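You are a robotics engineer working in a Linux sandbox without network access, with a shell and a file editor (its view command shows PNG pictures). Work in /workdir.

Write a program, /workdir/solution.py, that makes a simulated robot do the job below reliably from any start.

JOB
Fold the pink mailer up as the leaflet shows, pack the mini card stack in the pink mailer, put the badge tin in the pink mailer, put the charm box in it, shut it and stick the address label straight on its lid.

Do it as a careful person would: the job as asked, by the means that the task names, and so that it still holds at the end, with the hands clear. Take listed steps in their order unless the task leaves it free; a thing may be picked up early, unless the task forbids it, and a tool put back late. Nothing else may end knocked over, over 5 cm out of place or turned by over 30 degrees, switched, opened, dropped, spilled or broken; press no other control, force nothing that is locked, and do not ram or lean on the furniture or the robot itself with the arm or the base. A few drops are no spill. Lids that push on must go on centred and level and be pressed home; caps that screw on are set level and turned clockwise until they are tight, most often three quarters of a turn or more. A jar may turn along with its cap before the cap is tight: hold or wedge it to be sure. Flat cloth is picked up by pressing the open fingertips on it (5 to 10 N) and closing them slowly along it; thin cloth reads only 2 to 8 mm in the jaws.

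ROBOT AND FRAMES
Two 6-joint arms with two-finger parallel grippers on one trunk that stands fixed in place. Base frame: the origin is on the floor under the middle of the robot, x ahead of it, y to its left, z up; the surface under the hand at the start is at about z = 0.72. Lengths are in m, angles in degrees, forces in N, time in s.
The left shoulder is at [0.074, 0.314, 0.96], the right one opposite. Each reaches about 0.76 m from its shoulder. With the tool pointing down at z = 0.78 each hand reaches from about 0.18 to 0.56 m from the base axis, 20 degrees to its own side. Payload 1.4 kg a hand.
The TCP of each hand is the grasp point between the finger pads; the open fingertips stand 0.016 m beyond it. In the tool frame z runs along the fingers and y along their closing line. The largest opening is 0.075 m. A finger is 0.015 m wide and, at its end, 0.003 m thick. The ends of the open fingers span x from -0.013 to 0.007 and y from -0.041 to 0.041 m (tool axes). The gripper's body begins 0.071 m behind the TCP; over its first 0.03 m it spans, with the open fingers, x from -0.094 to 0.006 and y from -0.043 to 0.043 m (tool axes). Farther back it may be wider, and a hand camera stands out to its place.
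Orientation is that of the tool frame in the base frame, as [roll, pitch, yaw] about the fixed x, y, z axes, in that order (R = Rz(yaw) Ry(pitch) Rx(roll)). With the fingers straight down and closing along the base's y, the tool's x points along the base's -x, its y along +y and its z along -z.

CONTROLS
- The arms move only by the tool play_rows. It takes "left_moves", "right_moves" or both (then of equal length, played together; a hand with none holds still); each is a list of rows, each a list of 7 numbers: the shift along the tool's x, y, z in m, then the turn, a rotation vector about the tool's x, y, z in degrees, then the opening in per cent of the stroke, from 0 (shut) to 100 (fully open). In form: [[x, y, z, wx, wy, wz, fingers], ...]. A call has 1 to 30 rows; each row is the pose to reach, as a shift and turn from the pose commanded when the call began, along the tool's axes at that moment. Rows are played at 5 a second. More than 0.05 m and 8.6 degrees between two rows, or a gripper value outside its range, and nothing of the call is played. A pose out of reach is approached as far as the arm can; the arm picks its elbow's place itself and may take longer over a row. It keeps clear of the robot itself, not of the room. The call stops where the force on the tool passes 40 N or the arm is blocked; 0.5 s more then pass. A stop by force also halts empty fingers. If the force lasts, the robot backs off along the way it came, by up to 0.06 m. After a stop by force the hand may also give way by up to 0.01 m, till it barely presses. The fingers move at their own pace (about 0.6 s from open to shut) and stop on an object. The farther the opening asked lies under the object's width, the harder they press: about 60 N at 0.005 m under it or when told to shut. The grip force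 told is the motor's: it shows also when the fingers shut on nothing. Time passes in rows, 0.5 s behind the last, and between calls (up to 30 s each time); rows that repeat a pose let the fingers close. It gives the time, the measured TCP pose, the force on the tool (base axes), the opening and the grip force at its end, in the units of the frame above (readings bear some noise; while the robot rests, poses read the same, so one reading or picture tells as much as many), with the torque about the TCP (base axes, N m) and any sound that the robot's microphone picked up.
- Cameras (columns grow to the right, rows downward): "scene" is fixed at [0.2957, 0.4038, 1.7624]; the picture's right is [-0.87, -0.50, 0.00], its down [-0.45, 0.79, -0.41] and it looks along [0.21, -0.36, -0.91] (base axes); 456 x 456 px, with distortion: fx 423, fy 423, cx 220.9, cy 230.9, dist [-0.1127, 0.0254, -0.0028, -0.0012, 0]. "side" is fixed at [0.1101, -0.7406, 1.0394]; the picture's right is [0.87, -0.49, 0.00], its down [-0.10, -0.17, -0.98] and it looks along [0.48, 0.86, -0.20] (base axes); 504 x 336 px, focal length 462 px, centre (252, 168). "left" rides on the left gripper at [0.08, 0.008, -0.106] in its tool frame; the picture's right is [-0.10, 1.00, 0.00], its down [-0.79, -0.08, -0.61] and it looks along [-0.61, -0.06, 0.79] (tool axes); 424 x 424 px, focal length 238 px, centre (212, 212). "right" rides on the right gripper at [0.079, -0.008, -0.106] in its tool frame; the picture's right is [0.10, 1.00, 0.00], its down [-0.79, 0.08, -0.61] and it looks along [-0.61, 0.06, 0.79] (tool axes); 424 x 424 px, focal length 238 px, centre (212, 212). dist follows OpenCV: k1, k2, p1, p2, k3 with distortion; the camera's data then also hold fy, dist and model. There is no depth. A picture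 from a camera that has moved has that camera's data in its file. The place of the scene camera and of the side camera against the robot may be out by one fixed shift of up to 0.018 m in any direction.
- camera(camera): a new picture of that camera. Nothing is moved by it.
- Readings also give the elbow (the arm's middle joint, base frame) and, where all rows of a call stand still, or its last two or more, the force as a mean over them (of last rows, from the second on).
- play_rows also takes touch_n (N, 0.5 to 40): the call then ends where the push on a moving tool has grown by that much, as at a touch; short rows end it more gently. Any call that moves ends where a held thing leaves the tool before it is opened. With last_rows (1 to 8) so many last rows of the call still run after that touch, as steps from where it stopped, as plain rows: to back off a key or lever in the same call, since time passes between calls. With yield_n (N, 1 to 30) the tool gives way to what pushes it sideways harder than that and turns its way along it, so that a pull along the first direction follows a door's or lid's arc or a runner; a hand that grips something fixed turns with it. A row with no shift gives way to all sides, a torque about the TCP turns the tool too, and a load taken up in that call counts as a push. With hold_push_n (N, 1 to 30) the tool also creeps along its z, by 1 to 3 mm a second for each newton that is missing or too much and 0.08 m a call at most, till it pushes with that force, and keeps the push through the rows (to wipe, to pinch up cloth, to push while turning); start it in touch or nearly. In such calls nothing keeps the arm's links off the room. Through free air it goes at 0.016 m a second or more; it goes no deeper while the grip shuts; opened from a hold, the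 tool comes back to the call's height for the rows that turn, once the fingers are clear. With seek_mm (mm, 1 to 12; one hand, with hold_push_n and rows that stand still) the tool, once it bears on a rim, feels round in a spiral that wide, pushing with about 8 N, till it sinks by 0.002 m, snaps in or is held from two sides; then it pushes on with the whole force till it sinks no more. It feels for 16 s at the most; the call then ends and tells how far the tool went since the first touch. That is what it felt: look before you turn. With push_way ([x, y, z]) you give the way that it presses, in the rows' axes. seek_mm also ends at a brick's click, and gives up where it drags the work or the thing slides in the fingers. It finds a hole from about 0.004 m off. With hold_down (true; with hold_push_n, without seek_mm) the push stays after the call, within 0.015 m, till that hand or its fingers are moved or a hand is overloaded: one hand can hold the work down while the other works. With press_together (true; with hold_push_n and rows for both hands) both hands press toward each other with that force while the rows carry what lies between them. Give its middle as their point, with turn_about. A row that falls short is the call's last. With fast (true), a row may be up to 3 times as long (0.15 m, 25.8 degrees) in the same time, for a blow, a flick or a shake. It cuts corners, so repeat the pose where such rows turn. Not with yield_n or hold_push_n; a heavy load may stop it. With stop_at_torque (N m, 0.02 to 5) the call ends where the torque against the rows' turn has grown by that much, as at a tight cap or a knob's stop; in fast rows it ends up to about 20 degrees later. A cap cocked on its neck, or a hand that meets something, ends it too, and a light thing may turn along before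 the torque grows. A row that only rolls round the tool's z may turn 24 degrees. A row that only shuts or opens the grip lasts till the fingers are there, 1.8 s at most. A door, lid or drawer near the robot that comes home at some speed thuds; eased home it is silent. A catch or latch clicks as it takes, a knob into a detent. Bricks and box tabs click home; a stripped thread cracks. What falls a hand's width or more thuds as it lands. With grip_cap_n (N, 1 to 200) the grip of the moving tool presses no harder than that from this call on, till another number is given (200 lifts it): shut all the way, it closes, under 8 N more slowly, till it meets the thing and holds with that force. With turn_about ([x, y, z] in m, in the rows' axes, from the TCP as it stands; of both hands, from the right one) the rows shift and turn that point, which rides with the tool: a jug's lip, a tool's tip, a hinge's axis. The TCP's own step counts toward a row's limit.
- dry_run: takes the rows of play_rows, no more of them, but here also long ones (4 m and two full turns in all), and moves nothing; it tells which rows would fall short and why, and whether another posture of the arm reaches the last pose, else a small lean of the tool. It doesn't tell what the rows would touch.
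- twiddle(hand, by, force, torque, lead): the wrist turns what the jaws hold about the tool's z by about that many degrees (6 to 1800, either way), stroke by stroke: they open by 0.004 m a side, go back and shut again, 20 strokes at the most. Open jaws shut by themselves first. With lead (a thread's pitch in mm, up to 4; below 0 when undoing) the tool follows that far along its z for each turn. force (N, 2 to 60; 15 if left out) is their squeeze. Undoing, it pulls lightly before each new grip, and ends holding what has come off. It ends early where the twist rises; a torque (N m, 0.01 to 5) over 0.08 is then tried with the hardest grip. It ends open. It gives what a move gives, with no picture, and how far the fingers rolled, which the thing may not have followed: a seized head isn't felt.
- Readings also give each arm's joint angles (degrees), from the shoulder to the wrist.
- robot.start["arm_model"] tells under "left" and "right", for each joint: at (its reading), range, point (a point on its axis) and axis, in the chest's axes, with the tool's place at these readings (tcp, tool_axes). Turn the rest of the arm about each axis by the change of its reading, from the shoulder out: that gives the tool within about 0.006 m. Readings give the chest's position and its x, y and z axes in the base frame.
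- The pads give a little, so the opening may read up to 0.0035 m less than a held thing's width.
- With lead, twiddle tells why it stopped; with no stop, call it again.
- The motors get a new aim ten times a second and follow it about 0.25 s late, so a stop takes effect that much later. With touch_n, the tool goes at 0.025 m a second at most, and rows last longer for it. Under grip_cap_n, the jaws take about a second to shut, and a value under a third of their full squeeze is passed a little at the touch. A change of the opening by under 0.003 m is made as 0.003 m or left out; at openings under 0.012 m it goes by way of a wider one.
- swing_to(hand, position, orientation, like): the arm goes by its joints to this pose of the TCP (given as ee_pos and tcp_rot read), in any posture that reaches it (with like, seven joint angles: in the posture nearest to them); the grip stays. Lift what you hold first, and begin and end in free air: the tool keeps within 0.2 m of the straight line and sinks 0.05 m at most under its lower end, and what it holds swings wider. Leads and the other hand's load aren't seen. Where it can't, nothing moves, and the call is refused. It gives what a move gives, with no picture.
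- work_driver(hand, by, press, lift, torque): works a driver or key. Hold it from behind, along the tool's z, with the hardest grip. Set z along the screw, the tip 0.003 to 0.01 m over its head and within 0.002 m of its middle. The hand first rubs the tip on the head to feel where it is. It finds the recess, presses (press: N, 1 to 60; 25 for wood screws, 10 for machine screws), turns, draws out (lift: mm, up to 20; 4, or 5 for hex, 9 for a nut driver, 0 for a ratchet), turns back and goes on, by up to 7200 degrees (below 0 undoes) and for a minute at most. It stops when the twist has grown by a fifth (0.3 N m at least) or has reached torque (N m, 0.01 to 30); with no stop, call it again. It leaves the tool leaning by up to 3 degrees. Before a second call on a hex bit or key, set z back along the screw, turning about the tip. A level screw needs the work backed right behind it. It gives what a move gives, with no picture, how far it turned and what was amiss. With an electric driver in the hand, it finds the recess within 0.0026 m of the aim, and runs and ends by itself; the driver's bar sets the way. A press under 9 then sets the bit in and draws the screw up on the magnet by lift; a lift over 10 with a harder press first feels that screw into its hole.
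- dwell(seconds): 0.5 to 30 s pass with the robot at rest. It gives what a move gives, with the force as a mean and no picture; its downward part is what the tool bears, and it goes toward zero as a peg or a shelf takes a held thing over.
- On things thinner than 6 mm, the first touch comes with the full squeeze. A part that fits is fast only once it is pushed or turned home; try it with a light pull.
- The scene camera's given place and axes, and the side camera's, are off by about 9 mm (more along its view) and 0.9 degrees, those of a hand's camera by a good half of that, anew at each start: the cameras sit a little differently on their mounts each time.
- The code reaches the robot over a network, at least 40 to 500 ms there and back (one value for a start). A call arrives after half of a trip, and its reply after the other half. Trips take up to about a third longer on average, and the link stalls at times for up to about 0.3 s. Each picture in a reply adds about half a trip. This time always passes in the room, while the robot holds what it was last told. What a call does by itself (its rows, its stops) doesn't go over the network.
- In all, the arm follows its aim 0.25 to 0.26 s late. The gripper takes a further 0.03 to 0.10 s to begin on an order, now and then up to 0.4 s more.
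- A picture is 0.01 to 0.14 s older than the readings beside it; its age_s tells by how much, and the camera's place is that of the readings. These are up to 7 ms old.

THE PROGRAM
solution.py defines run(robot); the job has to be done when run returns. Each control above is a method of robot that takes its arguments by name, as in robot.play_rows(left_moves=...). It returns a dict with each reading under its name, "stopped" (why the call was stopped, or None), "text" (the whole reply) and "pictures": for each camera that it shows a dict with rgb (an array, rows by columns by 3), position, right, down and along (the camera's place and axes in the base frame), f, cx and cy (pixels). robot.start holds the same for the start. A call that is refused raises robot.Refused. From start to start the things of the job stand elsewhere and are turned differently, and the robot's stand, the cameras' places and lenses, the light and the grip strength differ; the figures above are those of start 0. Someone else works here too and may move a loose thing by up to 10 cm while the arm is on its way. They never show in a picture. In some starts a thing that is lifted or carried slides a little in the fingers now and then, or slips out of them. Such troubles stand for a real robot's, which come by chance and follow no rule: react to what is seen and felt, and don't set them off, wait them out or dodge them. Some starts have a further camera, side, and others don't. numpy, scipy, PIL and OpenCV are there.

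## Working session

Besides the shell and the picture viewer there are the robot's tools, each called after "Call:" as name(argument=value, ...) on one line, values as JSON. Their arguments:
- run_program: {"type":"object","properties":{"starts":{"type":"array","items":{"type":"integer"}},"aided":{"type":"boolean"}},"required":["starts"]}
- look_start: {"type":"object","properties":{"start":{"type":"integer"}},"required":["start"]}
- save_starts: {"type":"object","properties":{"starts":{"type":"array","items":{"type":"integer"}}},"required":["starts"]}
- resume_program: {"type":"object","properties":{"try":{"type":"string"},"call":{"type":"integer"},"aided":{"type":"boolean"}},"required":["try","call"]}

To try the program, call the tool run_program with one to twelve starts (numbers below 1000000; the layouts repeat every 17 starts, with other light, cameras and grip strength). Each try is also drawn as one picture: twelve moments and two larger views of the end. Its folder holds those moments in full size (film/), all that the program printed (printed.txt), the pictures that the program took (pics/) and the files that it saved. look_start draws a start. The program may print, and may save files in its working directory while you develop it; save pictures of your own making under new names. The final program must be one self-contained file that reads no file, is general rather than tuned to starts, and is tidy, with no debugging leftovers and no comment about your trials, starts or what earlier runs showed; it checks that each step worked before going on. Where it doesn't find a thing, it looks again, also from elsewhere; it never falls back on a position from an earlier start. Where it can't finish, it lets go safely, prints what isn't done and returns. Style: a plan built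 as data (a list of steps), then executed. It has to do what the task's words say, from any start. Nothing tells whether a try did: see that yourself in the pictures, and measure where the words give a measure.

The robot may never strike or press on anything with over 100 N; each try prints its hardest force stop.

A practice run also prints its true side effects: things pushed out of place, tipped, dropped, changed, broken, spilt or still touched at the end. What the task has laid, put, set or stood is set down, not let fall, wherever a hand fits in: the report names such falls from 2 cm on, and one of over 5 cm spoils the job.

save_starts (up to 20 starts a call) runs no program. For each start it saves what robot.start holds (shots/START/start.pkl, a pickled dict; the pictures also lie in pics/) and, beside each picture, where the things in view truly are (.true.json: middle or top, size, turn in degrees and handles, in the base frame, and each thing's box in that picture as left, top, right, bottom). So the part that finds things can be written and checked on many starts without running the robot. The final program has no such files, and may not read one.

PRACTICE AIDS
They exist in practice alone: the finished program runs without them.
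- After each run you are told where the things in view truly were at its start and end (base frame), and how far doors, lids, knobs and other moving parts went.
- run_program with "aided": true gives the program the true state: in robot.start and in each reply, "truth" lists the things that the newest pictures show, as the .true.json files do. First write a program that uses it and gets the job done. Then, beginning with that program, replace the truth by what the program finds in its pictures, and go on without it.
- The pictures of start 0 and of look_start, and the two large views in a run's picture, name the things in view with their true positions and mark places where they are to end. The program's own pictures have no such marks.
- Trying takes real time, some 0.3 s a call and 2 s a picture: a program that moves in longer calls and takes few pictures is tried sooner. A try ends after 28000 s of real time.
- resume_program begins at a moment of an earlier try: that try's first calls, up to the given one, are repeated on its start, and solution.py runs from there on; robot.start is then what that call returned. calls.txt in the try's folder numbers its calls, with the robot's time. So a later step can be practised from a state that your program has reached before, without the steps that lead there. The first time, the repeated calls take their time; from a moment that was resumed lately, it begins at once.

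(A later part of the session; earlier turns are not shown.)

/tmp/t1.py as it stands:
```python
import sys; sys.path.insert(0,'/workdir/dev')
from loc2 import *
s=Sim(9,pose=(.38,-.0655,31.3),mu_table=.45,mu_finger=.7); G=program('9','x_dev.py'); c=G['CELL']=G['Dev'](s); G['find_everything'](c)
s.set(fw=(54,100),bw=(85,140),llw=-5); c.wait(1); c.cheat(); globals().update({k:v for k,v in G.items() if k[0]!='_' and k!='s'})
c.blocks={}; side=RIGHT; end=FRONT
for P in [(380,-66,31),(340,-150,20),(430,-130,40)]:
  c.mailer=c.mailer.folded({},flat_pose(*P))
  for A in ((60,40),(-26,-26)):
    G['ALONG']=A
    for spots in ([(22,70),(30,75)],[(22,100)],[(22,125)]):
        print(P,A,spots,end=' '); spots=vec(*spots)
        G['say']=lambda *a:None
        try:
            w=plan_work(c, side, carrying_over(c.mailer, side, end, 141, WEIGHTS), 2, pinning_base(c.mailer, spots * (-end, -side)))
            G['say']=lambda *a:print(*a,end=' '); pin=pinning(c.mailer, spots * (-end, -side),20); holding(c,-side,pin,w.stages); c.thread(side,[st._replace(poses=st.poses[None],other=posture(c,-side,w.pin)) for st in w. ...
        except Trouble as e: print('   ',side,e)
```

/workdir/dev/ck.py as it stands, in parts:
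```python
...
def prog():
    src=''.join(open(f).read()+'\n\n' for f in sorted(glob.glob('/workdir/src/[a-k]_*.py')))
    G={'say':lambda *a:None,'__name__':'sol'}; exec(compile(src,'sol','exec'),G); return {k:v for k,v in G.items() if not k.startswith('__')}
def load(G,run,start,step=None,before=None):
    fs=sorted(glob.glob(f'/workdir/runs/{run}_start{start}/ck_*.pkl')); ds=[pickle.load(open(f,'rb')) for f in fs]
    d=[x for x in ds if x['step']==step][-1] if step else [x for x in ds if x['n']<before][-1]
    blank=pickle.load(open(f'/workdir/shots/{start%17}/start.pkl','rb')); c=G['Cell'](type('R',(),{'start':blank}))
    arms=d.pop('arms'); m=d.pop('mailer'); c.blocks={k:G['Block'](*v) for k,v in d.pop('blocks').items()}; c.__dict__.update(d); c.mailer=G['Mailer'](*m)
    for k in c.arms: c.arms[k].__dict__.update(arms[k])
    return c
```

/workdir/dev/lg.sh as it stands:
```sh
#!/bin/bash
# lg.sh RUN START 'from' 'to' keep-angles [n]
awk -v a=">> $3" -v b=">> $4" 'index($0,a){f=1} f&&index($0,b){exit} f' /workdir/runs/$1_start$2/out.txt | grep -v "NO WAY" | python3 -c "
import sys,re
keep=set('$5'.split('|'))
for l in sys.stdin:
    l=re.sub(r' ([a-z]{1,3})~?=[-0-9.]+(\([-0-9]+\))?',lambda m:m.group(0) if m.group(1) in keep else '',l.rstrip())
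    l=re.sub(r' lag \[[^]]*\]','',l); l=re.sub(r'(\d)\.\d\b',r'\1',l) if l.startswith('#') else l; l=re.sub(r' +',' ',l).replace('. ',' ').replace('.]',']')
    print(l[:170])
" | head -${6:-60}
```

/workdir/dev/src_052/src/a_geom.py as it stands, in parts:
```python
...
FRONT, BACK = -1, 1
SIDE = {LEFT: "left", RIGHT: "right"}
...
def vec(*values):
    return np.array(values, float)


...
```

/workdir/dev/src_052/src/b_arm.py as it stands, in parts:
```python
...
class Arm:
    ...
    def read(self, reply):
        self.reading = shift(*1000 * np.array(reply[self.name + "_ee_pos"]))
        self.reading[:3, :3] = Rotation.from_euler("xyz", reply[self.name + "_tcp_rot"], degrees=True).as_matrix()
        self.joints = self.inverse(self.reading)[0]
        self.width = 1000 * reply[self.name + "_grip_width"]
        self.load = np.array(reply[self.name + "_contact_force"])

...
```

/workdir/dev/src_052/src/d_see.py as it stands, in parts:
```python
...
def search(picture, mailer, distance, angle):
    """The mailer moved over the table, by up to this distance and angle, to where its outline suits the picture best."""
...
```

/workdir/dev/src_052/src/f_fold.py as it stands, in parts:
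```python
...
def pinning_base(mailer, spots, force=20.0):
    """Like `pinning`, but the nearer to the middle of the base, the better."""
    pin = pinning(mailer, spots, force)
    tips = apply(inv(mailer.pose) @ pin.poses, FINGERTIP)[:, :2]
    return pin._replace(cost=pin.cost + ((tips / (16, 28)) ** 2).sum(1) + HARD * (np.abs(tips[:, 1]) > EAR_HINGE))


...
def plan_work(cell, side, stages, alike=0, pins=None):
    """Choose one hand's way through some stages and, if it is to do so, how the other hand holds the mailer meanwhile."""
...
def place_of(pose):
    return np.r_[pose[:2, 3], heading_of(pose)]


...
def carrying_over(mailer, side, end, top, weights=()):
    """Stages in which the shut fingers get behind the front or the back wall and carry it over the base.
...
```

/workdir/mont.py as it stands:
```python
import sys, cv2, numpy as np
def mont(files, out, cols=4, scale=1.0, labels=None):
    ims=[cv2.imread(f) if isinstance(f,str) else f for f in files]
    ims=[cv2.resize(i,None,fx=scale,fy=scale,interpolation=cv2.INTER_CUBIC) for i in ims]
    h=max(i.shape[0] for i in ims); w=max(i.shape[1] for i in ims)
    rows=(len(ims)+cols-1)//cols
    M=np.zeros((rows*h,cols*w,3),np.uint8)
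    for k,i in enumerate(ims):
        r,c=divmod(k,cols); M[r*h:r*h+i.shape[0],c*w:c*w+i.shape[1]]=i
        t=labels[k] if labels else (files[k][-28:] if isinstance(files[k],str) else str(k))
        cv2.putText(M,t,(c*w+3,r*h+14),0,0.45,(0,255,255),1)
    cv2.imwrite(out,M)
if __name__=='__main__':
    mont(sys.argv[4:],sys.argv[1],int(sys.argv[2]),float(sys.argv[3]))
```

```bash
cd /workdir; cat > /tmp/fw.py <<'E'
import re,glob,sys
for f in sorted(glob.glob('/workdir/runs/05[0-2]_start*/out.txt')):
    L=open(f).read().split('\n'); on=False; pin=None; out=[]
    for i,l in enumerate(L):
        if l.startswith('>>'): on='crease the front wall' in l; 
        if not on: continue
        m=re.search(r'hold:\d+ tip\[([^\]]*)\].*\| \[([^\]]*)\] (\S+)',l)
        if m: pin=' '.join(str(round(float(x))) for x in m.group(1).split()); h=m.group(3); out.append('pin[%s] h%s'%(pin,h))
        m=re.search(r'carry_over:(\d+) tip\[([^\]]*)\].*\| \[([^\]]*)\] (\S+).* fw~?=([-0-9.]+)',l)
        if m and m.group(1) in ('8','9'): out.append('   y%d fw%.0f h%s'%(float(m.group(2).split()[1]),float(m.group(5)),m.group(4)))
        m=re.search(r' (done|then) \|.* fw~?=([-0-9.]+)',l)
        if m: out.append('%s %s |'%(m.group(1),m.group(2)))
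    print(f.split('/')[3],' '.join(out)[:420])
E
python3 /tmp/fw.py; dev/lg.sh 052 22 'crease the front wall' 'fold the right' 'fw|bw|lfe|rfe' 30
```

```text
050_start12 done 82 |
050_start13 done 82 |
050_start14 done 83 |
050_start15 then 54 | then 54 | then 54 |
050_start16 done 80 |
050_start18 then 54 | then 56 | done 81 |
050_start2 
050_start5 done 82 |
050_start6 done 82 |
050_start7 done 82 |
050_start8 done 82 |
050_start9 done 82 |
051_start19 done 82 |
051_start20 done 82 |
051_start25 then 55 | then 55 | done 80 |
051_start27 done 82 |
051_start28 done 83 |
051_start30 done 82 |
051_start31 done 82 |
051_start33 done 82 |
051_start35 done 82 |
051_start38 done 82 |
051_start74 done 82 |
051_start85 done 83 |
052_start102 pin[29 72 4] h29.0    y-26 fw100 h32.0 then 56 | pin[25 73 4] h39.0    y-25 fw106 h41.0 then 61 | pin[26 73 5] h43.0    y-26 fw106 h45.0 then 62 | pin[25 74 5] h46.0    y-27 fw105 h50.0 then 62 |
052_start22 pin[25 60 4] h27.0    y-33 fw138 h28.0 done 82 |
052_start24 pin[25 45 4] h35.0    y-31 fw137 h35.0 done 82 |
052_start26 pin[25 48 5] h30.0    y-32 fw138 h30.0 done 83 |
052_start29 pin[22 60 4] h29.0    y-34 fw136 h30.0 done 81 |
052_start37 pin[22 47 2] h38.0    y-30 fw137 h38.0 done 82 |
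052_start42 pin[23 72 2] h30.0    y-36 fw80 h47.0 then 55 | pin[22 74 1] h48.0    y-33 fw82 h62.0 then 55 | pin[24 74 2] h64.0    y-33 fw81 h78.0 then 55 | pin[22 72 3] h80.0    y-31 fw136 h80.0 done 81 |
052_start45 pin[24 44 3] h29.0    y-32 fw139 h29.0 done 83 |
052_start47 pin[25 42 2] h36.0    y-32 fw138 h36.0 done 82 |
052_start49 pin[22 70 2] h32.0    y-32 fw78 h44.0 then 56 | pin[21 74 1] h46.0    y-28 fw106 h50.0 then 61 | pin[20 71 2] h51.0    y-29 fw107 h55.0 then 62 | pin[20 56 3] h56.0    y-32 fw137 h56.0 done 82 |
052_start50 pin[23 45 2] h36.0    y-31 fw138 h36.0 done 82 |
052_start55 pin[22 56 2] h29.0    y-32 fw138 h30.0 done 82 |
>> crease the front wall [15 min, cpu 39 s]
 thread right 0.9s room 29 effort 10 {} -80/40/48
 thread left 0.7s room 30 effort 27 {'mailer': (-6, 12)} -100/-60/12
 thread right 1.3s room 29 effort 10 {} -80/40/48
 thread left 0.7s room 30 effort 27 {'mailer': (-6, 12)} -100/-60/12
 thread left 0.7s room 49 effort 22 {'mailer': (-2, 2)} -100/-60/24 -100/-45/36
 thread right 0.7s room 16 effort 29 {'table': (-1, 12), 'mailer': (-8, 0)} -100/90/36
 thread left 1.1s room 49 effort 22 {'mailer': (-2, 2)} -100/-60/24 -100/-45/36
 thread right 0.7s room 16 effort 29 {'table': (-1, 12), 'mailer': (-8, 0)} -100/90/36
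 look #214 157 0.89 d[ 0.4 -0.2 0.7 0.2 -0.2 0.9] moved[ 2.3 0.5 -0.3]
#215 t423 hold:7 tip[25 59 3] err[ 3 -0 -0] F[-2 -1 20] w0 | [ 395 -112 721] 27 0 fw=44 bw=81
 look #218 74 0.94 d[ 1.9 -1 0.4 0.1 -0.2 1.1] moved[ 1.5 -0.8 0.2]
#219 t429 carry_over:6 tip[-109 -56 31 ] err[-0 2 0] F[-0 -0 2] w0 | [ 395 -112 721] 27 0 fw=44 bw=81
#220 t433 carry_over:7 tip[-23 -32 36 ] err[-5 1 -1] F[-7 -0 6] w0 | [ 395 -112 721] 27 0 lfe=-3 fw=137 rfe=-3 bw=81
#221 t434 carry_over:9 tip[-22 -33 34] err[-5 0 -1] F[-6 -2 8] w0 | [ 395 -112 721] 28 0 lfe=-6 fw=138 rfe=-6 bw=81
#223 t452 carry_over:11 tip[-70 -43 45] err[-0 0 -1] F[0 0 1] w0 | [ 396 -111 721] 28 0 lfe=-0 fw=82 rfe=-0 bw=81
#224 t453 lift_off:11 tip[-104 -74 85] err[ 0 -1 -0] F[-0 1 -3] w0 | [ 396 -111 721] 28 0 lfe=-0 fw=82 rfe=-0 bw=81
#225 t456 lift_off:11 tip[15 72 61 ] err[ 1 1 -1] F[ 0 -3 -1 ] w0 | [ 396 -111 721] 28 0 lfe=-0 fw=82 rfe=-0 bw=81
 thread right 0.4s room 30 effort 0 {} -107/33/24
 look #229 95 0.95 d[-0.2 -0.8 0.2 -0 -0.1 0.1] moved[-0.8 0.6 -0 ] fw=82(82)
#229 t464 done | [ 396 -111 721] 28 0 lfe~=-0 fw=82 rfe=-0 bw=81
CHECKPOINT #230 t466 crease the front wall
```

```bash
cd /workdir; dev/lg.sh 052 24 'shut the lid' 'zzz' 'l|tf' 200 | grep -v thread | head -60; cat dev/t1.py; cat dev/ck.py
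```

```text
>> shut the lid [52 min, cpu 116 s]
 look #560 83 0.84 d[ 2.5 -2.3 -0.7 -0.3 1.4 -0.5] moved[-0.7 -0.8 -0 ]
#561 t1255 hold:7 tip[58 25 54] err[-1 -0 2] F[-3 0 0] w0 | [392 -27 721] -4 0 l=-0 tf=58
 look #565 43 0.75 d[ 0.9 -0.8 0.5 -0.6 0.7 -0.1] moved[-1.7 1.5 0.4]
#566 t1261 shut_lid:5 tip[ 73 -10 228] err[-0 -0 -6] F[5 2 1] w75 | [392 -27 721] -4 0 l=-0 tf=58
#567 t1263 shut_lid:5 tip[ 72 -11 192] err[-0 -0 -2] F[3 1 2] w75 | [392 -27 721] -4 0 l=-0 tf=58
#568 t1264 shut_lid:5 tip[ 67 -11 182] err[ 1 -1 -0] F[3 2 1] w75 | [392 -27 721] -4 0 tf=60
#569 t1265 shut_lid:5 tip[ 52 -11 176] err[ 1 -1 -0] F[6 3 2] w75 | [392 -27 721] -4 0 l=5 tf=65
#570 t1266 shut_lid:5 tip[ 42 -11 164] err[ 0 -0 -0] F[3 1 3] w75 | [392 -27 721] -4 0 l=9 tf=82
#571 t1268 shut_lid:5 tip[ 35 -10 148] err[-1 -0 -0] F[0 0 5 ] w75 | [392 -27 721] -4 0 l=15 tf=107
#572 t1269 shut_lid:5 tip[ 12 -11 137 ] err[-3 -1 -3] F[3 1 4] w43 | [392 -27 721] -4 0 l=12 tf=115
#573 t1271 shut_lid:5 tip[ -1 -11 128] err[-1 -1 0] F[-0 -1 2] w34 | [394 -27 721] -3 0 l=28 tf=115
#574 t1272 shut_lid:5 tip[-14 -12 115] err[-0 -2 0] F[1 2 3] w34 | [394 -27 721] -3 0 l=40 tf=115
#575 t1273 shut_lid:5 tip[-21 -13 102] err[ 0 -2 -0] F[-1 0 3] w33 | [394 -27 721] -3 0 l=51 tf=115
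#576 t1274 shut_lid:5 tip[-23 -13 92] err[ 2 -2 0] F[-2 -0 5] w33 | [396 -27 721] -3 0 l=58 tf=115
#577 t1276 shut_lid:5 tip[-23 -13 82] err[ 4 -2 1] F[-2 -0 5] w37 | [396 -27 721] -3 0 l=64 tf=115
#578 t1277 shut_lid:5 tip[-25 -10 79] err[ 5 -0 4] F[-1 -1 3] w45 | [396 -27 721] -3 0 l=66 tf=105
#579 t1278 shut_lid:5 tip[-31 -9 73] err[6 0 1] F[-0 -2 3] w56 | [396 -27 721] -3 0 l=74 tf=102
#580 t1279 shut_lid:5 tip[-37 -9 68] err[9 0 0] F[-1 -1 3] w69 | [396 -27 721] -3 0 l=80 tf=98
#581 t1280 shut_lid:5 tip[-40 -9 63] err[10 1 -0] F[-1 -1 3] w74 | [396 -27 721] -3 0 l=86 tf=93
#582 t1281 shut_lid:5 tip[-40 -8 59] err[ 9 1 -3 ] F[-1 -0 5] w74 | [396 -27 721] -3 0 l=92 tf=88
#584 t1285 lift_off:11 tip[69 68 86] err[-0 1 -3] F[-3 -0 -1] w0 | [396 -27 721] -3 0 l=92 tf=88
#585 t1287 lift_off:11 tip[-55 -35 115] err[-0 0 -1] F[-0 0 -1] w74 | [396 -27 721] -3 0 l=92 tf=88
 look #589 67 0.47 d[ 4 -3.6 0.6 -0.7 0.3 0.3] moved[ 7.2 -2.4 1.4] l=94(92)
 look #590 53 0.95 d[-2.8 -0 0.5 -0.6 0.7 -0.8] moved[0.3 1 0.3] l=50(92) tf=81(88)
 look #590 76 0.71 d[-1.7 -3.4 1.4 -0.6 0.7 -0.3] moved[ 1.1 -3.4 0.5] l=67(92) tf=101(88)
 WRONG {'l': (67, 91.5), 'tf': (101, 88.1)}
 TROUBLE it has not come out as it should
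#590 t1294 then | [396 -27 721] -3 0 l=92 tf=88
 look #592 92 0.86 d[-2.3 -3 1.4 -0.6 0.7 -0.1] moved[-0.6 0.4 0.3] l=51(92) tf=81(88)
 look #595 84 0.84 d[-1.5 -0.5 2.4 -0.5 0.6 0 ] moved[0.8 2.5 0.1] l=80(92) tf=100(88)
 WRONG {'l': (80, 91.5), 'tf': (100, 88.1)}
>> lay the label on the lid [55 min, cpu 124 s]
 TROUBLE the arms cannot get at the work
#595 t1306 then | [396 -27 721] -3 0 l=92 tf=88
 look #597 56 0.92 d[-2 0.8 2.4 -0.5 0.6 -0.2] moved[-0.5 1.3 -0.2] l=78(92) tf=100(88)
 look #600 106 0.57 d[-3.1 -1.2 1.5 -0.3 0.4 0.2] moved[-1.1 -2 0.4] l=77(92) tf=101(88)
 WRONG {'l': (77, 91.5), 'tf': (101, 88.1)}
 look #602 57 0.90 d[-1.9 0.7 1.5 -0.3 0.5 0 ] moved[ 1.2 1.9 -0.2] l=75(92) tf=101(88)
 found #602 bare 0.08 / 0.3 [-28.6 -50.6 1.3]
 look #605 96 0.88 d[-2.4 -1.2 -1.8 -0.2 1 0.2] moved[-0.5 -1.9 0.2] l=71(92) tf=101(88)
 WRONG {'l': (71, 91.5), 'tf': (101, 88.1)}
 found #605 bare 0.24 / 0.3 [-13.9 -39.2 -0.6]
>> lay the label on the lid [55 min, cpu 134 s]
 TROUBLE the arms cannot get at the work
#605 t1332 then | [396 -27 721] -3 0 l=92 tf=88
 look #607 59 0.89 d[-1.5 1 -1.7 -0.2 1 0.1] moved[ 0.9 2.2 -0.1] l=70(92) tf=101(88)
 look #610 82 0.59 d[-2.5 0.4 0.7 0.2 0.7 0.5] moved[-1.1 -0.6 0.4] l=72(92) tf=102(88)
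 WRONG {'l': (72, 91.5), 'tf': (102, 88.1)}
 look #612 56 0.93 d[-1.8 1.2 0.7 0.2 0.7 0.3] moved[ 0.8 0.8 -0.2] l=71(92) tf=102(88)
 found #612 bare 0.08 / 0.3 [-33.2 -51.1 0.8]
 look #616 81 0.87 d[-2.3 -0.9 -0.8 0.2 0.9 0.2] moved[-0.5 -2.1 -0.1] l=69(92) tf=102(88)
 WRONG {'l': (69, 91.5), 'tf': (102, 88.1)}
 found #616 bare 0.24 / 0.3 [-14 -37.1 -1.9]
>> lay the label on the lid [56 min, cpu 143 s]
 TROUBLE the arms cannot get at the work
#616 t1358 then | [396 -27 721] -3 0 l=92 tf=88
 look #618 62 0.88 d[-1.8 1 -0.8 0.2 0.9 0.2] moved[ 0.6 2 -0 ] l=68(92) tf=101(88)
 look #621 103 0.46 d[-2.4 0.6 0.8 0.5 0.6 0.6] moved[-0.6 -0.4 0.5] l=71(92) tf=104(88)
 look #622 43 0.91 d[-1.5 1 -0.8 0.2 0.9 0.3] moved[0.3 0 0.1] l=68(92) tf=101(88)
from ck import *
from multiprocessing import Pool
np.set_printoptions(precision=0,suppress=True,linewidth=200)
G=prog(); globals().update(G); GG=G['pushing'].__globals__
PL=pickle.load(open('places.pkl','rb'))
places=[(370,-35,10),(385,-50,4),(400,-50,4),(420,-120,19),(436,-160,-9),(437,10,-18),(446,-59,14),(382,-92,14),(372,-45,1),(397,-8,20)]
def one(l):
    c=load(G,'051',20,'shut the lid'); o=[]
    for n,(P,) in PL[l].items():
        if n not in ITEMS: note_place(c,n,P)
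    for p in places:
        c.mailer=c.mailer.folded({'back wall':91,'lid':91,'tuck flap':88,'front wall':89.5},flat_pose(*p))
        if crowding(c,np.array([p],float))[0]>60: o.append('    -    '); continue
        w=easiest(lambda side: plan_labelling(c,side),(RIGHT,LEFT))
        if w is None: o.append('    X    '); continue
        z=(inv(c.places[LABEL])@w.stages[0][1].poses)[:3,2]
        o.append('%s%3.0f/%3.0f/%2.0f'%(SIDE[w.side][0],w.effort,atan(z[1],z[0]),np.degrees(np.arcsin(-z[2]))))
    return '%2d '%l+' '.join(o)
with Pool(2) as p: print(*p.map(one,range(17)),sep='\n')
"""load a checkpoint of a real run into a planner-only cell"""
import sys,os,glob,pickle,numpy as np
sys.path.insert(0,os.path.dirname(os.path.abspath(__file__)))
def prog():
    src=''.join(open(f).read()+'\n\n' for f in sorted(glob.glob('/workdir/src/[a-k]_*.py')))
    G={'say':lambda *a:None,'__name__':'sol'}; exec(compile(src,'sol','exec'),G); return {k:v for k,v in G.items() if not k.startswith('__')}
def load(G,run,start,step=None,before=None):
    fs=sorted(glob.glob(f'/workdir/runs/{run}_start{start}/ck_*.pkl')); ds=[pickle.load(open(f,'rb')) for f in fs]
    d=[x for x in ds if x['step']==step][-1] if step else [x for x in ds if x['n']<before][-1]
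    blank=pickle.load(open(f'/workdir/shots/{start%17}/start.pkl','rb')); c=G['Cell'](type('R',(),{'start':blank}))
    arms=d.pop('arms'); m=d.pop('mailer'); c.blocks={k:G['Block'](*v) for k,v in d.pop('blocks').items()}; c.__dict__.update(d); c.mailer=G['Mailer'](*m)
    for k in c.arms: c.arms[k].__dict__.update(arms[k])
    return c
```

```bash
cd /workdir; ls runs/052_start24 | grep look | tail -32 | head -12; grep -n "EAR_HINGE\b" src/a_geom.py | head -3; sed -n '/^def follow_mailer\|^def look\|^def take_in\|look_/,+3p' src/x_dev.py | head -60; cd runs/052_start24; python3 ../../mont.py ../../v/a.png 3 1 $(ls look_*.jpg | tail -32 | head -6)
```

```text
look_0649.jpg
look_0649.pkl
look_0650.jpg
look_0650.pkl
look_0654.jpg
look_0654.pkl
look_0660.jpg
look_0660.pkl
look_0663.jpg
look_0663.pkl
look_0665.jpg
look_0665.pkl
129:EAR_HINGE, OUTER_HINGE, WING_HINGE = 84.9, 88.25, 77.3
146:        ("front wall", "base", (-HALF_DEPTH, 0, 180), strip(62.5, EAR_HINGE)),
147:        ("back wall", "base", (HALF_DEPTH, 0, 0), strip(WALL_HEIGHT, EAR_HINGE)),
        cv2.imwrite(f'look_{s.n:04d}.jpg',im); pickle.dump(dict(rgb=p.rgb.astype('uint8'),hidden=np.packbits(p.hidden>0),pose=p.pose,focal=p.focal,centre=p.centre,distortion=p.distortion,guess=(s.mailer.pose,s.mailer.angles),found=(m.pose,m.angles),true=(t.pose,t.angles)),open(f'look_{s.n:04d}.pkl','wb'))
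    def note(s,r):
        s.fresh=set()
        for t in r.get('truth') or []: n=t['name'].replace('pink mailer ',''); s.truth[n]=t; s.fresh.add(n)
def follow_mailer(p,m,*a):
    st=real_follow(p,m,*a); CELL.looked(p,st,agreement(p,st)); return st
real_look=look
def look(c,side=None,choices=(),moved=14.0):
```

```bash
cd /workdir; cat src/x_dev.py; cat dev/ev.py
```

```text
# ---- development only
import os, pickle, sys, time
np.set_printoptions(precision=1, suppress=True, linewidth=200)
OUT=open('out.txt','w')
def say(*a): print(*a,file=OUT); OUT.flush()
START=int(os.getcwd().split('start')[-1]) if 'start' in os.getcwd() else 0
CAL={6:{LEFT:[.2,.3,.3,2.9,-.1,1.8,17.6,2.9,-5,-.3,-.9,-.1],RIGHT:[-.9,.2,0,.9,-2,-2.8,3.9,2.9,-3.4,.1,-.8,-.2]}}
short=lambda n:''.join(w[0] for w in n.split())
LONG={short(n):n for n in PANELS}
def ang(**a): return {LONG[k]:v for k,v in a.items()}
KEEP=None
class Dev(Cell):
    told=0; odd=0; n=0; t=0; G=np.eye(4); step=None
    def __init__(s,robot):
        s.mock=type(robot).__name__=='Sim'; s.truth={}
        if s.mock: globals().update(JOINT_SAG=np.zeros(6),JOINT_PLAY=np.zeros(6))
        if robot.start['time_s']>1 and not s.mock:
            import glob
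            for f in sorted(glob.glob(f'/workdir/runs/*_start{START}/ck_*.pkl'),reverse=True):
                d=pickle.load(open(f,'rb'))
                if abs(d['t']-robot.start['time_s'])<.01: break
            else: raise SystemExit('no checkpoint')
            blank=pickle.load(open(f'/workdir/shots/{START%17}/start.pkl','rb')); Cell.__init__(s,type('R',(),{'start':blank})); s.robot=robot
            arms=d.pop('arms'); m=d.pop('mailer'); s.blocks={k:Block(*v) for k,v in d.pop('blocks').items()}; s.__dict__.update(d); s.mailer=Mailer(*m); say('resumed',f,s.step)
            for k in SIDE: s.arms[k].__dict__.update(arms[k])
        else: Cell.__init__(s,robot)
        s.note(robot.start)
    def checkpoint(s,step):
        s.step=step
        if s.mock: return
        s.wait(.5); d={k:v for k,v in s.__dict__.items() if k not in('robot',)}
        d.update(arms={k:a.__dict__ for k,a in s.arms.items()},mailer=(s.mailer.pose,s.mailer.angles),blocks={k:(b.pose,b.size) for k,b in s.blocks.items()})
        pickle.dump(d,open(f'ck_{s.n:04d}.pkl','wb')); say(f'CHECKPOINT #{s.n} t{s.t:.0f} {step}')
    def looked(s,p,m,a):
        t=s.true_mailer(); d=six_of(inv(t.pose)@m.pose)
        say(f'   look #{s.n} {len(a)} {a.mean() if len(a) else 0:.2f} d{d} moved{six_of(inv(s.mailer.pose)@m.pose)[[0,1,5]]} '+' '.join(f"{short(n)}={v:.0f}({t.angles[n]:.0f})" for n,v in m.angles.items() if abs(v-t.angles[n])>3 or abs(v-s.mailer.angles[n])>2))
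        im=p.rgb.copy(); im[p.hidden>0]=im[p.hidden>0]*.8+(0,0,30); im=cv2.resize(im.astype('uint8'),None,fx=1.5,fy=1.5,interpolation=cv2.INTER_CUBIC)[...,::-1].copy()
        e=visible_edges(p,m); o,c=edge_offsets(p,e,3)
        for q,oo,cc in zip(e.pixels,o,c): cv2.circle(im,tuple(int(v) for v in ((q+.5)*1.5-.5)*8),9,(0,160,0) if cc>.4 and abs(oo)<1.5 else (0,255,255) if cc>.4 else (0,0,255),-1,cv2.LINE_AA,3)
        cv2.imwrite(f'look_{s.n:04d}.jpg',im); pickle.dump(dict(rgb=p.rgb.astype('uint8'),hidden=np.packbits(p.hidden>0),pose=p.pose,focal=p.focal,centre=p.centre,distortion=p.distortion,guess=(s.mailer.pose,s.mailer.angles),found=(m.pose,m.angles),true=(t.pose,t.angles)),open(f'look_{s.n:04d}.pkl','wb'))
    def note(s,r):
        s.fresh=set()
        for t in r.get('truth') or []: n=t['name'].replace('pink mailer ',''); s.truth[n]=t; s.fresh.add(n)
        s.t=r.get('time_s',s.t)
    def call(s,c,**k):
        r=Cell.call(s,c,**k); s.n+=1; s.note(r)
        if TEXT: say('TEXT',s.n,[k for k in r if not k.startswith(('left_','right_'))],[l for l in r['text'].split('\n') if not l.startswith(('left_','right_','chest','time_s'))])
        odd=[l[:140] for l in r.get('text','').split('\n') if l and not l.startswith(('left_','right_','chest','time_s','left joints','right joints','stopped','Pictures','truth')) and 'out of reach' not in l]
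        odd=[l for l in odd if not l.startswith('stops so far')]
        if odd and c!='camera' and (s.odd<6 or any(w in r['text'] for w in('click','thud','sound','crack','hear'))): s.odd+=1; say('   SOUND #%d'%s.n,odd)
        if r.get('stopped') or any('out of reach' in k for k in r): say('   STOP #%d'%s.n,r.get('stopped'),[r[k] for k in r if 'out of reach' in k])
        return r
    def true_mailer(s):
        m=s.truth['pink mailer']; return Mailer(s.G@flat_pose(1000*m['centre'][0],1000*m['centre'][1],m['yaw']+90),{n:t['now'] for n,t in s.truth.items() if n in PANELS})
    def cheat(s,*cams):
        for c in cams: s.call('camera',camera=c)
        s.mailer=s.true_mailer()
    def show(s,tag,side=None,cam=None,pt=FINGERTIP):
        if cam: s.call('camera',camera=cam)
        m=s.truth['pink mailer']; o=f'#{s.n} t{s.t:.0f} {tag}'
        if side:
            a=s.arms[side]; B=inv(s.mailer.pose); o+=f' tip{apply(B@a.pose,pt)} err{apply(B@a.pose,pt)-apply(B@a.target,pt)} F{B[:3,:3]@a.load} w{a.width:.1f} lag {np.linalg.norm(six_of(inv(a.reading)@a.command).reshape(2,3),axis=1).round()}'
        say(o,'|',np.array(m['centre'])*1000,round(m['yaw']+90,1),m['tilt'],' '.join(f"{short(n)}{'' if n in s.fresh else '~'}={t['now']:.{0 if abs(t['now'])>9 else 1}f}" for n,t in s.truth.items() if 'now' in t and abs(t['now'])>.45))
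    def thread(s,side,stages,alike=0): return s.planned(Cell.thread,side,stages,alike)
    def route(s,side,goal,opening):
        t=time.time(); r=Cell.route(s,side,goal,opening)
        if VERBOSE and time.time()-t>1.5: say(f'   route {SIDE[side]} {time.time()-t:.1f}s',len(r))
        return r
    def planned(s,f,side,stages,*a):
        t=time.time()
        try: r=f(s,side,stages,*a)
        except Trouble:
            say('   NO WAY',SIDE[side],np.r_[s.mailer.pose[:2,3],heading_of(s.mailer.pose)].round())
            for j,st in enumerate(stages if VERBOSE>1 and not s.told else []):
                s.told=1
                q,room=s.arms[side].solve(st.poses); k=(room>1)&np.isfinite(st.cost)
                if not k.any(): say('    ',j,'unreachable',room.max().round(1)); continue
                M=s.margins(side,q[k],pick(st,k)); w=np.min(list(M.values()),0); i=w.argmax(); say('    ',j,'reach',k.sum(),'free',(w>-12).sum(),{n:round(v[i]) for n,v in M.items() if v[i]<0})
            raise
        if VERBOSE:
            w={}; rooms=[]; A=[]
            for j,st in enumerate(picks(stages,r)):
                q,room=s.arms[side].solve(st.poses); rooms.append(room)
                for n,v in s.margins(side,q,st).items():
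                    if v<w.get(n,(-1,))[0]: w[n]=(round(float(v)),j)
                R=(inv(flat_pose(0,0,heading_of(s.mailer.pose)))@st.poses)[:3,:3] if s.mailer else st.poses; tw,ln=atan(R[1,2],R[0,2]),np.degrees(np.arccos(np.clip(-R[2,2],-1,1))); U=inv(attitude(0,tw,ln))[:3,:3]@R
                a=f'{wrap(-atan(U[1,0],U[0,0])):.0f}/{tw:.0f}/{ln:.0f}'
                if VERBOSE>2: say('     ',j,q.round(0),room.round(0),a)
                if not A or A[-1]!=a: A.append(a)
            say(f'   {f.__name__} {SIDE[side]} {time.time()-t:.1f}s room {min(rooms):.0f} effort {s.effort:.0f}',w,' '.join(A if VERBOSE>1 else A[:1]+A[1:][-1:]))
        return r
    def observe(s,tag='',*a,**k):
        if not s.mock: s.call('camera',camera='scene')
        guess=s.mailer; true=s.true_mailer()
        s.mailer=Mailer(true.pose,{**(guess.angles if guess else {}),**{n:a for n,a in true.angles.items() if n in s.fresh}}); s.show(tag)
    def play(s,tracks,**o):
        f=sys._getframe(1)
        while f.f_code.co_name in('play','move','follow','insist','persist','follow_braced','<lambda>'): f=f.f_back
        try: Cell.play(s,tracks,**o)
        finally:
            if VERBOSE and f.f_code.co_name!='travel': s.show(f'{f.f_code.co_name}:{f.f_lineno-f.f_code.co_firstlineno}',next(iter(tracks)))
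real_follow=follow_mailer
def follow_mailer(p,m,*a):
    st=real_follow(p,m,*a); CELL.looked(p,st,agreement(p,st)); return st
real_look=look
def look(c,side=None,choices=(),moved=14.0):
    if c.mock and not CALIBRATE: c.cheat(); return None
    try: d=real_look(c,side,choices,moved)
    except Trouble: say('   LOOK FAILED'); raise
    t=c.true_mailer(); e=six_of(inv(t.pose)@c.mailer.pose); bad={n:a for n,a in t.angles.items() if n in c.fresh and abs(a-c.mailer.angles[n])>8}
    if bad: say('   WRONG',{short(n):(round(c.mailer.angles[n]),a) for n,a in bad.items()})
    if np.abs(e).max()>7: say('   WRONG',e)
    return d
real_locate=locate
class Least:
    __array_ufunc__=None
    def __lt__(s,r): s.rating=float(r); return True
def locate(p,thing,near,ranges,least=.4):
    c=CELL; name=([n for n in THINGS if THINGS[n] is thing]+['bare'])[0]
    if c.mock:
        if name=='bare': return near
        t=c.truth[name]; h=heading_of(near)
        return flat_pose(1000*t['centre'][0],1000*t['centre'][1],h+wrap(t['yaw']+90*(name==LABEL)-h,180)*(ranges[2]>0),near[2,3])
    L=Least(); pose=real_locate(p,thing,near,ranges,L); t=c.truth.get(name)
    if c.step or L.rating<=least: say(f'   found #{c.n}',name,round(L.rating,2),'/',least,np.r_[(inv(c.G)@pose)[:2,3]-1000*np.array(t['centre'][:2]),wrap(heading_of(inv(c.G)@pose)-t['yaw']-90*(name==LABEL),180)] if t else six_of(inv(near)@pose)[[0,1,5]])
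    return pose if L.rating>least else None
def things(s):
    B=inv(s.true_mailer().pose)@s.G
    say('   things',*[f"{short(n)}{apply(B,1000*np.array(t['centre'])).round()} {wrap(t['yaw']+heading_of(B),180):.0f}/{t['tilt']:.0f}" for n,t in s.truth.items() if n in ITEMS+(LABEL,)])
Dev.things=things
real_find=find_everything
def find_everything(s):
    if s.mock and not CALIBRATE:
        s.cheat()
        for k in SIDE: s.park(k)
        for n,(P,) in pickle.load(open('/workdir/dev/places.pkl','rb'))[s.robot.layout].items(): note_place(s,n,P)
        s.robot.set(**SET); s.wait(.5); s.cheat(); s.station=SQUARE if FROM>11 else ASKEW; return
    real_find(s); s.G=s.mailer.pose@inv(s.true_mailer().pose)
    for n in THINGS:
        t=s.truth.get(n); P=s.places.get(n)
        if t: say('   ',n,np.r_[(inv(s.G)@P)[:2,3]-1000*np.array(t['centre'][:2]),wrap(heading_of(P)-t['yaw']-90*(n=='address label'),180)])
    say('G',six_of(inv(s.true_mailer().pose)@s.G@s.true_mailer().pose))
real_perform=perform
def perform(c,step):
    say('>>',step.name,'[%.0f min, cpu %.0f s]'%((time.time()-T0)/60,time.process_time())); t=time.time()
    if time.time()-T0>LIMIT*60: raise TimeoutError('time')
    try: real_perform(c,step)
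    except (Trouble,np.linalg.LinAlgError) as e: say('   TROUBLE',e); c.show('then'); raise
    c.show('done'); step.action in (pack,lay_label,press_label,shut_lid) and c.things(); c.checkpoint(step.name)
T0=time.time(); LIMIT=72; TRIES=4; VERBOSE=1; TEXT=0; CALIBRATE=0; FROM=1; TO=99; SET={}
def run(robot):
    import traceback
    global CELL,ATTEMPTS
    CELL=c=Dev(robot); ATTEMPTS=TRIES
    try:
        variant(c); plan=make_plan(); names=[s.name for s in plan]
        undone=execute(c,plan[names.index(c.step)+1:TO] if c.step else plan[:1]+plan[FROM:TO])
        while undone and not c.mock and names.index(undone[0].name)>=names.index('roll the left inner wall in') and undone[1:]:
            say('SKIP',undone[0].name); undone=execute(c,undone[1:])
        let_go(c); c.mock or c.call('camera',camera='scene'); c.show('END'); say('UNDONE',len(undone),undone and undone[0].name)
    except Exception: say(''.join(traceback.format_exc().splitlines(True)[-7:]))
"""re-run the looks of a run offline"""
import sys,re,os; sys.path.insert(0,'/workdir/dev'); from ck import *
from multiprocessing import Pool
np.set_printoptions(precision=1,suppress=True,linewidth=200)
G=prog(); globals().update(G)
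def pic(d):
    p=Picture(dict(rgb=d['rgb'],f=1,cx=0,cy=0,position=[0,0,0],right=[1,0,0],down=[0,1,0],along=[0,0,1]))
    p.pose,p.focal,p.centre,p.distortion=d['pose'],d['focal'],d['centre'],d['distortion']; p.hidden=np.unpackbits(d['hidden'])[:p.pink.size].reshape(p.pink.shape); return p
def choices(step):
    w=step.split(); s=LEFT if 'left' in w else RIGHT
    if 'wing in' in step: return [span(f'{SIDE[s]} lid wing',0,120)]
    if 'ear in' in step: return [span(f'{w[3]} wall',60,95),span(' '.join(w[2:5]),0,110)]
    if step=='crease the tuck flap': return [span('lid',-20,20),span('tuck flap',0,90)]
    if step=='shut the lid': return [LID_IN_DOUBT]
    if 'outer wall' in step: return [span(f'{SIDE[s]} outer wall',0,70)]
    if step=='raise the front wall': return [span('front wall',0,90)]
    if step=='raise the back wall': return [span('back wall',0,90),span('tuck flap',-35,0)]
    if step.startswith('crease'): return [span(f'{w[2]} wall',40,92),[{f"{n} {w[2]} ear":a for n in SIDE.values()} for a in range(-24,1,4)]]
    return []
def items(run,start):
    out=[];step=None;cur=[]
    for l in open(f'/workdir/runs/{run}_start{start}/out.txt'):
        if l.startswith('>>'): step=l[3:l.index(' [')]; cur=[]; after=None
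        elif l.lstrip().startswith('look #'):
            n=int(l.split('#')[1].split()[0]); cur.append(n); after=after or n
        elif l.startswith('#'):
            if ' done ' in l or ' then ' in l: out+=[(run,start,step,n,n==after and ' done ' in l) for n in dict.fromkeys(cur)]; cur=[]
            else: after=None
    return out
def one(it):
    run,start,step,n,rev=it; d=pickle.load(open(f'/workdir/runs/{run}_start{start}/look_{n:04d}.pkl','rb')); p=pic(d); g,t=Mailer(*d['guess']),Mailer(*d['true']); scene=p.rgb.shape[0]==456
    locked=set()
    for s in SIDE:
        if min(chain_angles(t,s))>70 and not step.startswith('roll the '+SIDE[s]) : locked|={*chain(s),f'{SIDE[s]} front ear',f'{SIDE[s]} back ear'}
    if 'locked' in follow_mailer.__code__.co_varnames: g=g.folded(dict.fromkeys(locked,90)); kw=dict(locked=locked)
    else: kw={}
    m,a,_=follow_mailer(p,g,choices(step) if rev else [],14.,.7 if scene else 3.,**kw)
    e=six_of(inv(t.pose)@m.pose); bad={k:(round(m.angles[k]),round(t.angles[k])) for P in choices(step) for k in P[0] if rev and abs(m.angles[k]-t.angles[k])>8}
    iou=[overlap(p,x) for x in (g,g.folded({},shift(40)@g.pose),g.folded({},shift(y=50)@g.pose))] if 'overlap' in G else [0,0,0]
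    return it,scene,len(a),a.sum(),e,bad,iou
if __name__=='__main__':
    pat=sys.argv[1]; its=[i for s in (85,35,19,20,38,74,25,27,28,30,31,33) for i in items('051',s) if re.search(pat,i[2]) and (i[4] or sys.argv[2]=='all')]
    with Pool(2) as P: R=P.map(one,its)
    pickle.dump(R,open('/tmp/ev.pkl','wb'))
    for step in dict.fromkeys(r[0][2] for r in R):
        for sc in (False,True):
            X=[r for r in R if r[0][2]==step and r[1]==sc]
            if not X: continue
            ok=[r for r in X if r[3]>.52*r[2]+5]; E=np.array([r[4][[0,1,5]] for r in ok]+[[0,0,0]]); I=np.array([r[6] for r in X])
            print(f'{step[:28]:28s}',' S'[sc],len(X),'ok',len(ok),'agree %.2f'%np.mean([r[3]/max(r[2],1) for r in X]),'rms',np.sqrt((E**2).mean(0)),'max',abs(E).max(0),'iou %.2f/%.2f'%(I[:,0].min(),np.median(I[:,0])),'%.2f %.2f'%tuple(np.median(I[:,1:],0)),*[(r[0][1],r[5]) for r in ok if r[5]])
```

```bash
cd /workdir/runs/052_start24; python3 ../../mont.py ../../v/a.png 2 0.9 look_0589.jpg look_0590.jpg look_0592.jpg look_0595.jpg; cd /workdir; for s in 22 26 49 47 37 50 55 45; do echo "== $s"; dev/lg.sh 052 $s 'shut the lid' 'lay the label' 'l|tf' 400 | grep -v "thread\|shut_lid" | tail -7 | grep "look\|WRONG\|TROUBLE"; done
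```

```text
== 22
 look #589 96 0.60 d[-1.1 0.6 -0.1 -0.9 1 2.1] moved[1.7 3.5 1.5] l=95(91)
== 26
 look #586 112 0.80 d[ 2.2 -3.4 -7.2 -0.4 0.9 -0.2] moved[ 3.8 -3.4 1.4] l=97(91)
 WRONG [ 2.2 -3.4 -7.2 -0.4 0.9 -0.2]
== 49
 look #682 27 0.84 d[-3.7 1.9 2.7 0.3 2.6 0.2] moved[-0.7 0.9 1.3] tf=55(59)
 look #706 63 0.78 d[-3.5 2.8 0.8 0.3 2.2 1.1] moved[0.3 0.9 0.9]
== 47
 look #674 62 0.82 d[-0 -5.1 5.3 -0.9 2.3 1.3] moved[0.7 1.3 0.9] l=3(-1) tf=48(52)
 look #698 130 0.72 d[-3.8 -0.6 -0.9 -0.8 0.6 0.2] moved[-3.5 3.5 0.9] l=83(87) tf=100(93)
== 37
 look #587 46 0.88 d[ 0.4 1.5 2.5 0.6 1.5 -0.4] moved[-0.1 -0.2 -1.2]
 look #611 84 0.74 d[-3.2 -1.8 2.4 0.9 1.1 0.3] moved[-0.3 -6 -0.4]
== 50
 look #603 39 0.90 d[ 1.4 -0.2 4.2 0.6 2.5 -0.8] moved[ 0.1 -0.7 -0.3] l=1(-3)
 look #627 81 0.63 d[-2.8 -1.2 0.2 1 2.2 -0.6] moved[ 0.3 -3.5 -1.8] l=95(92)
== 55
 look #580 111 0.85 d[ 0.6 3.1 -5.1 -0.4 0.9 -0.1] moved[2.5 3.8 0 ] l=97(90)
== 45
 look #620 96 0.61 d[ 2.3 -3.5 0.1 -0.8 0.7 0.5] moved[ 3.2 -0.4 2.4] l=96(89)
 WRONG {'rlw': (86, 102.8)}
```

View /workdir/v/a.png

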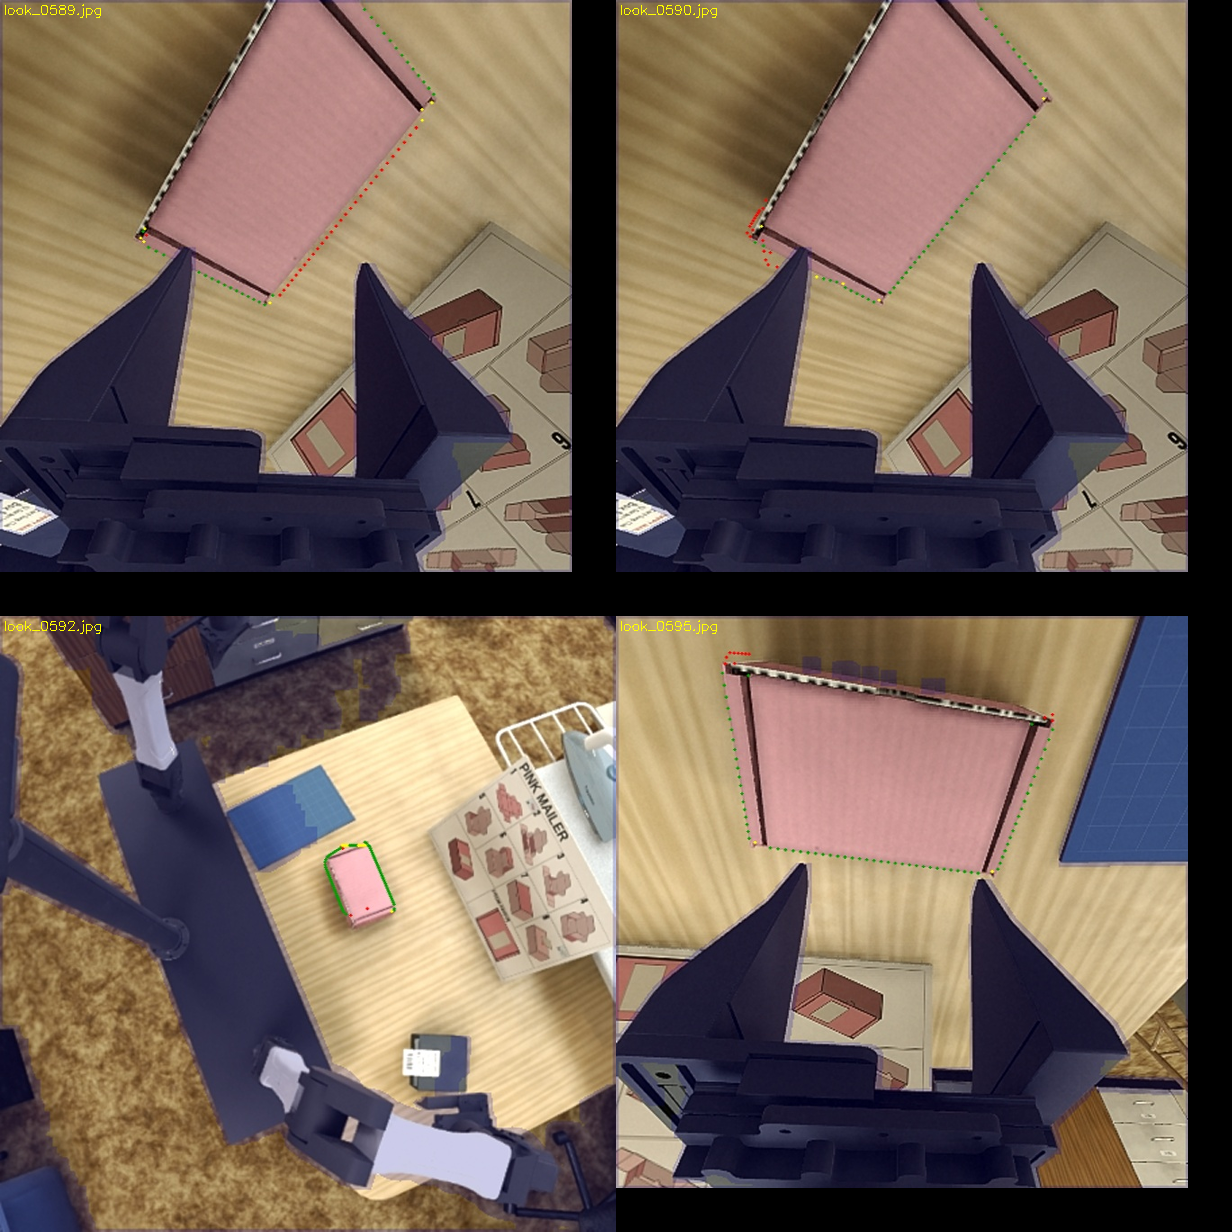

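```bash
cd /workdir/dev; cat > t2.py <<'E'
from ck import *
from multiprocessing import Pool
np.set_printoptions(precision=0,suppress=True,linewidth=200)
G=prog(); globals().update(G); GG=G['pushing'].__globals__
def one(a):
    run,s=a
    c=load(G,run,s,'raise the front wall'); o=[f'{s} {place_of(c.mailer.pose)}']
    for spots in ([(24,36),(24,48)],[(22,58)],[(22,72)]):
      o.append('|')
      for side in (FRONT,-FRONT):
        try:
            w=plan_work(c,side,carrying_over(c.mailer,side,FRONT,138,(3,)),2,pinning_base(c.mailer,vec(*spots)*(-FRONT,-side),25))
            o.append(f'{SIDE[side][0]}{w.effort:.0f}')
        except Trouble: o.append('X')
    return ' '.join(o)
with Pool(2) as p: print(*p.map(one,[('052',s) for s in (102,42,49,22,29,55,24,26)]+[('051',25)]),sep='\n')
E
timeout 300 python3 t2.py; grep -n "FRONT" ../src/a_geom.py
```

```text
102 [406.   8.  29.] | r53 l77 | r44 l69 | r37 l55
42 [ 402. -151.   31.] | r79 X | r55 X | r49 X
49 [405. -50.  33.] | r56 l72 | r46 l65 | r39 l63
22 [ 393. -119.   27.] | r45 X | r38 X | r39 l51
29 [443. -43.  29.] | r48 X | r40 l67 | r41 l48
55 [396. -63.  30.] | r47 X | r39 X | r40 X
24 [378. -86.  35.] | r29 X | r31 X | r32 l51
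26 [385. -66.  30.] | r28 X | r29 X | r30 l56
25 [ 421. -157.   37.] | r83 X | r58 X | r51 X
19:FRONT, BACK = -1, 1
21:END = {FRONT: "front", BACK: "back"}
```

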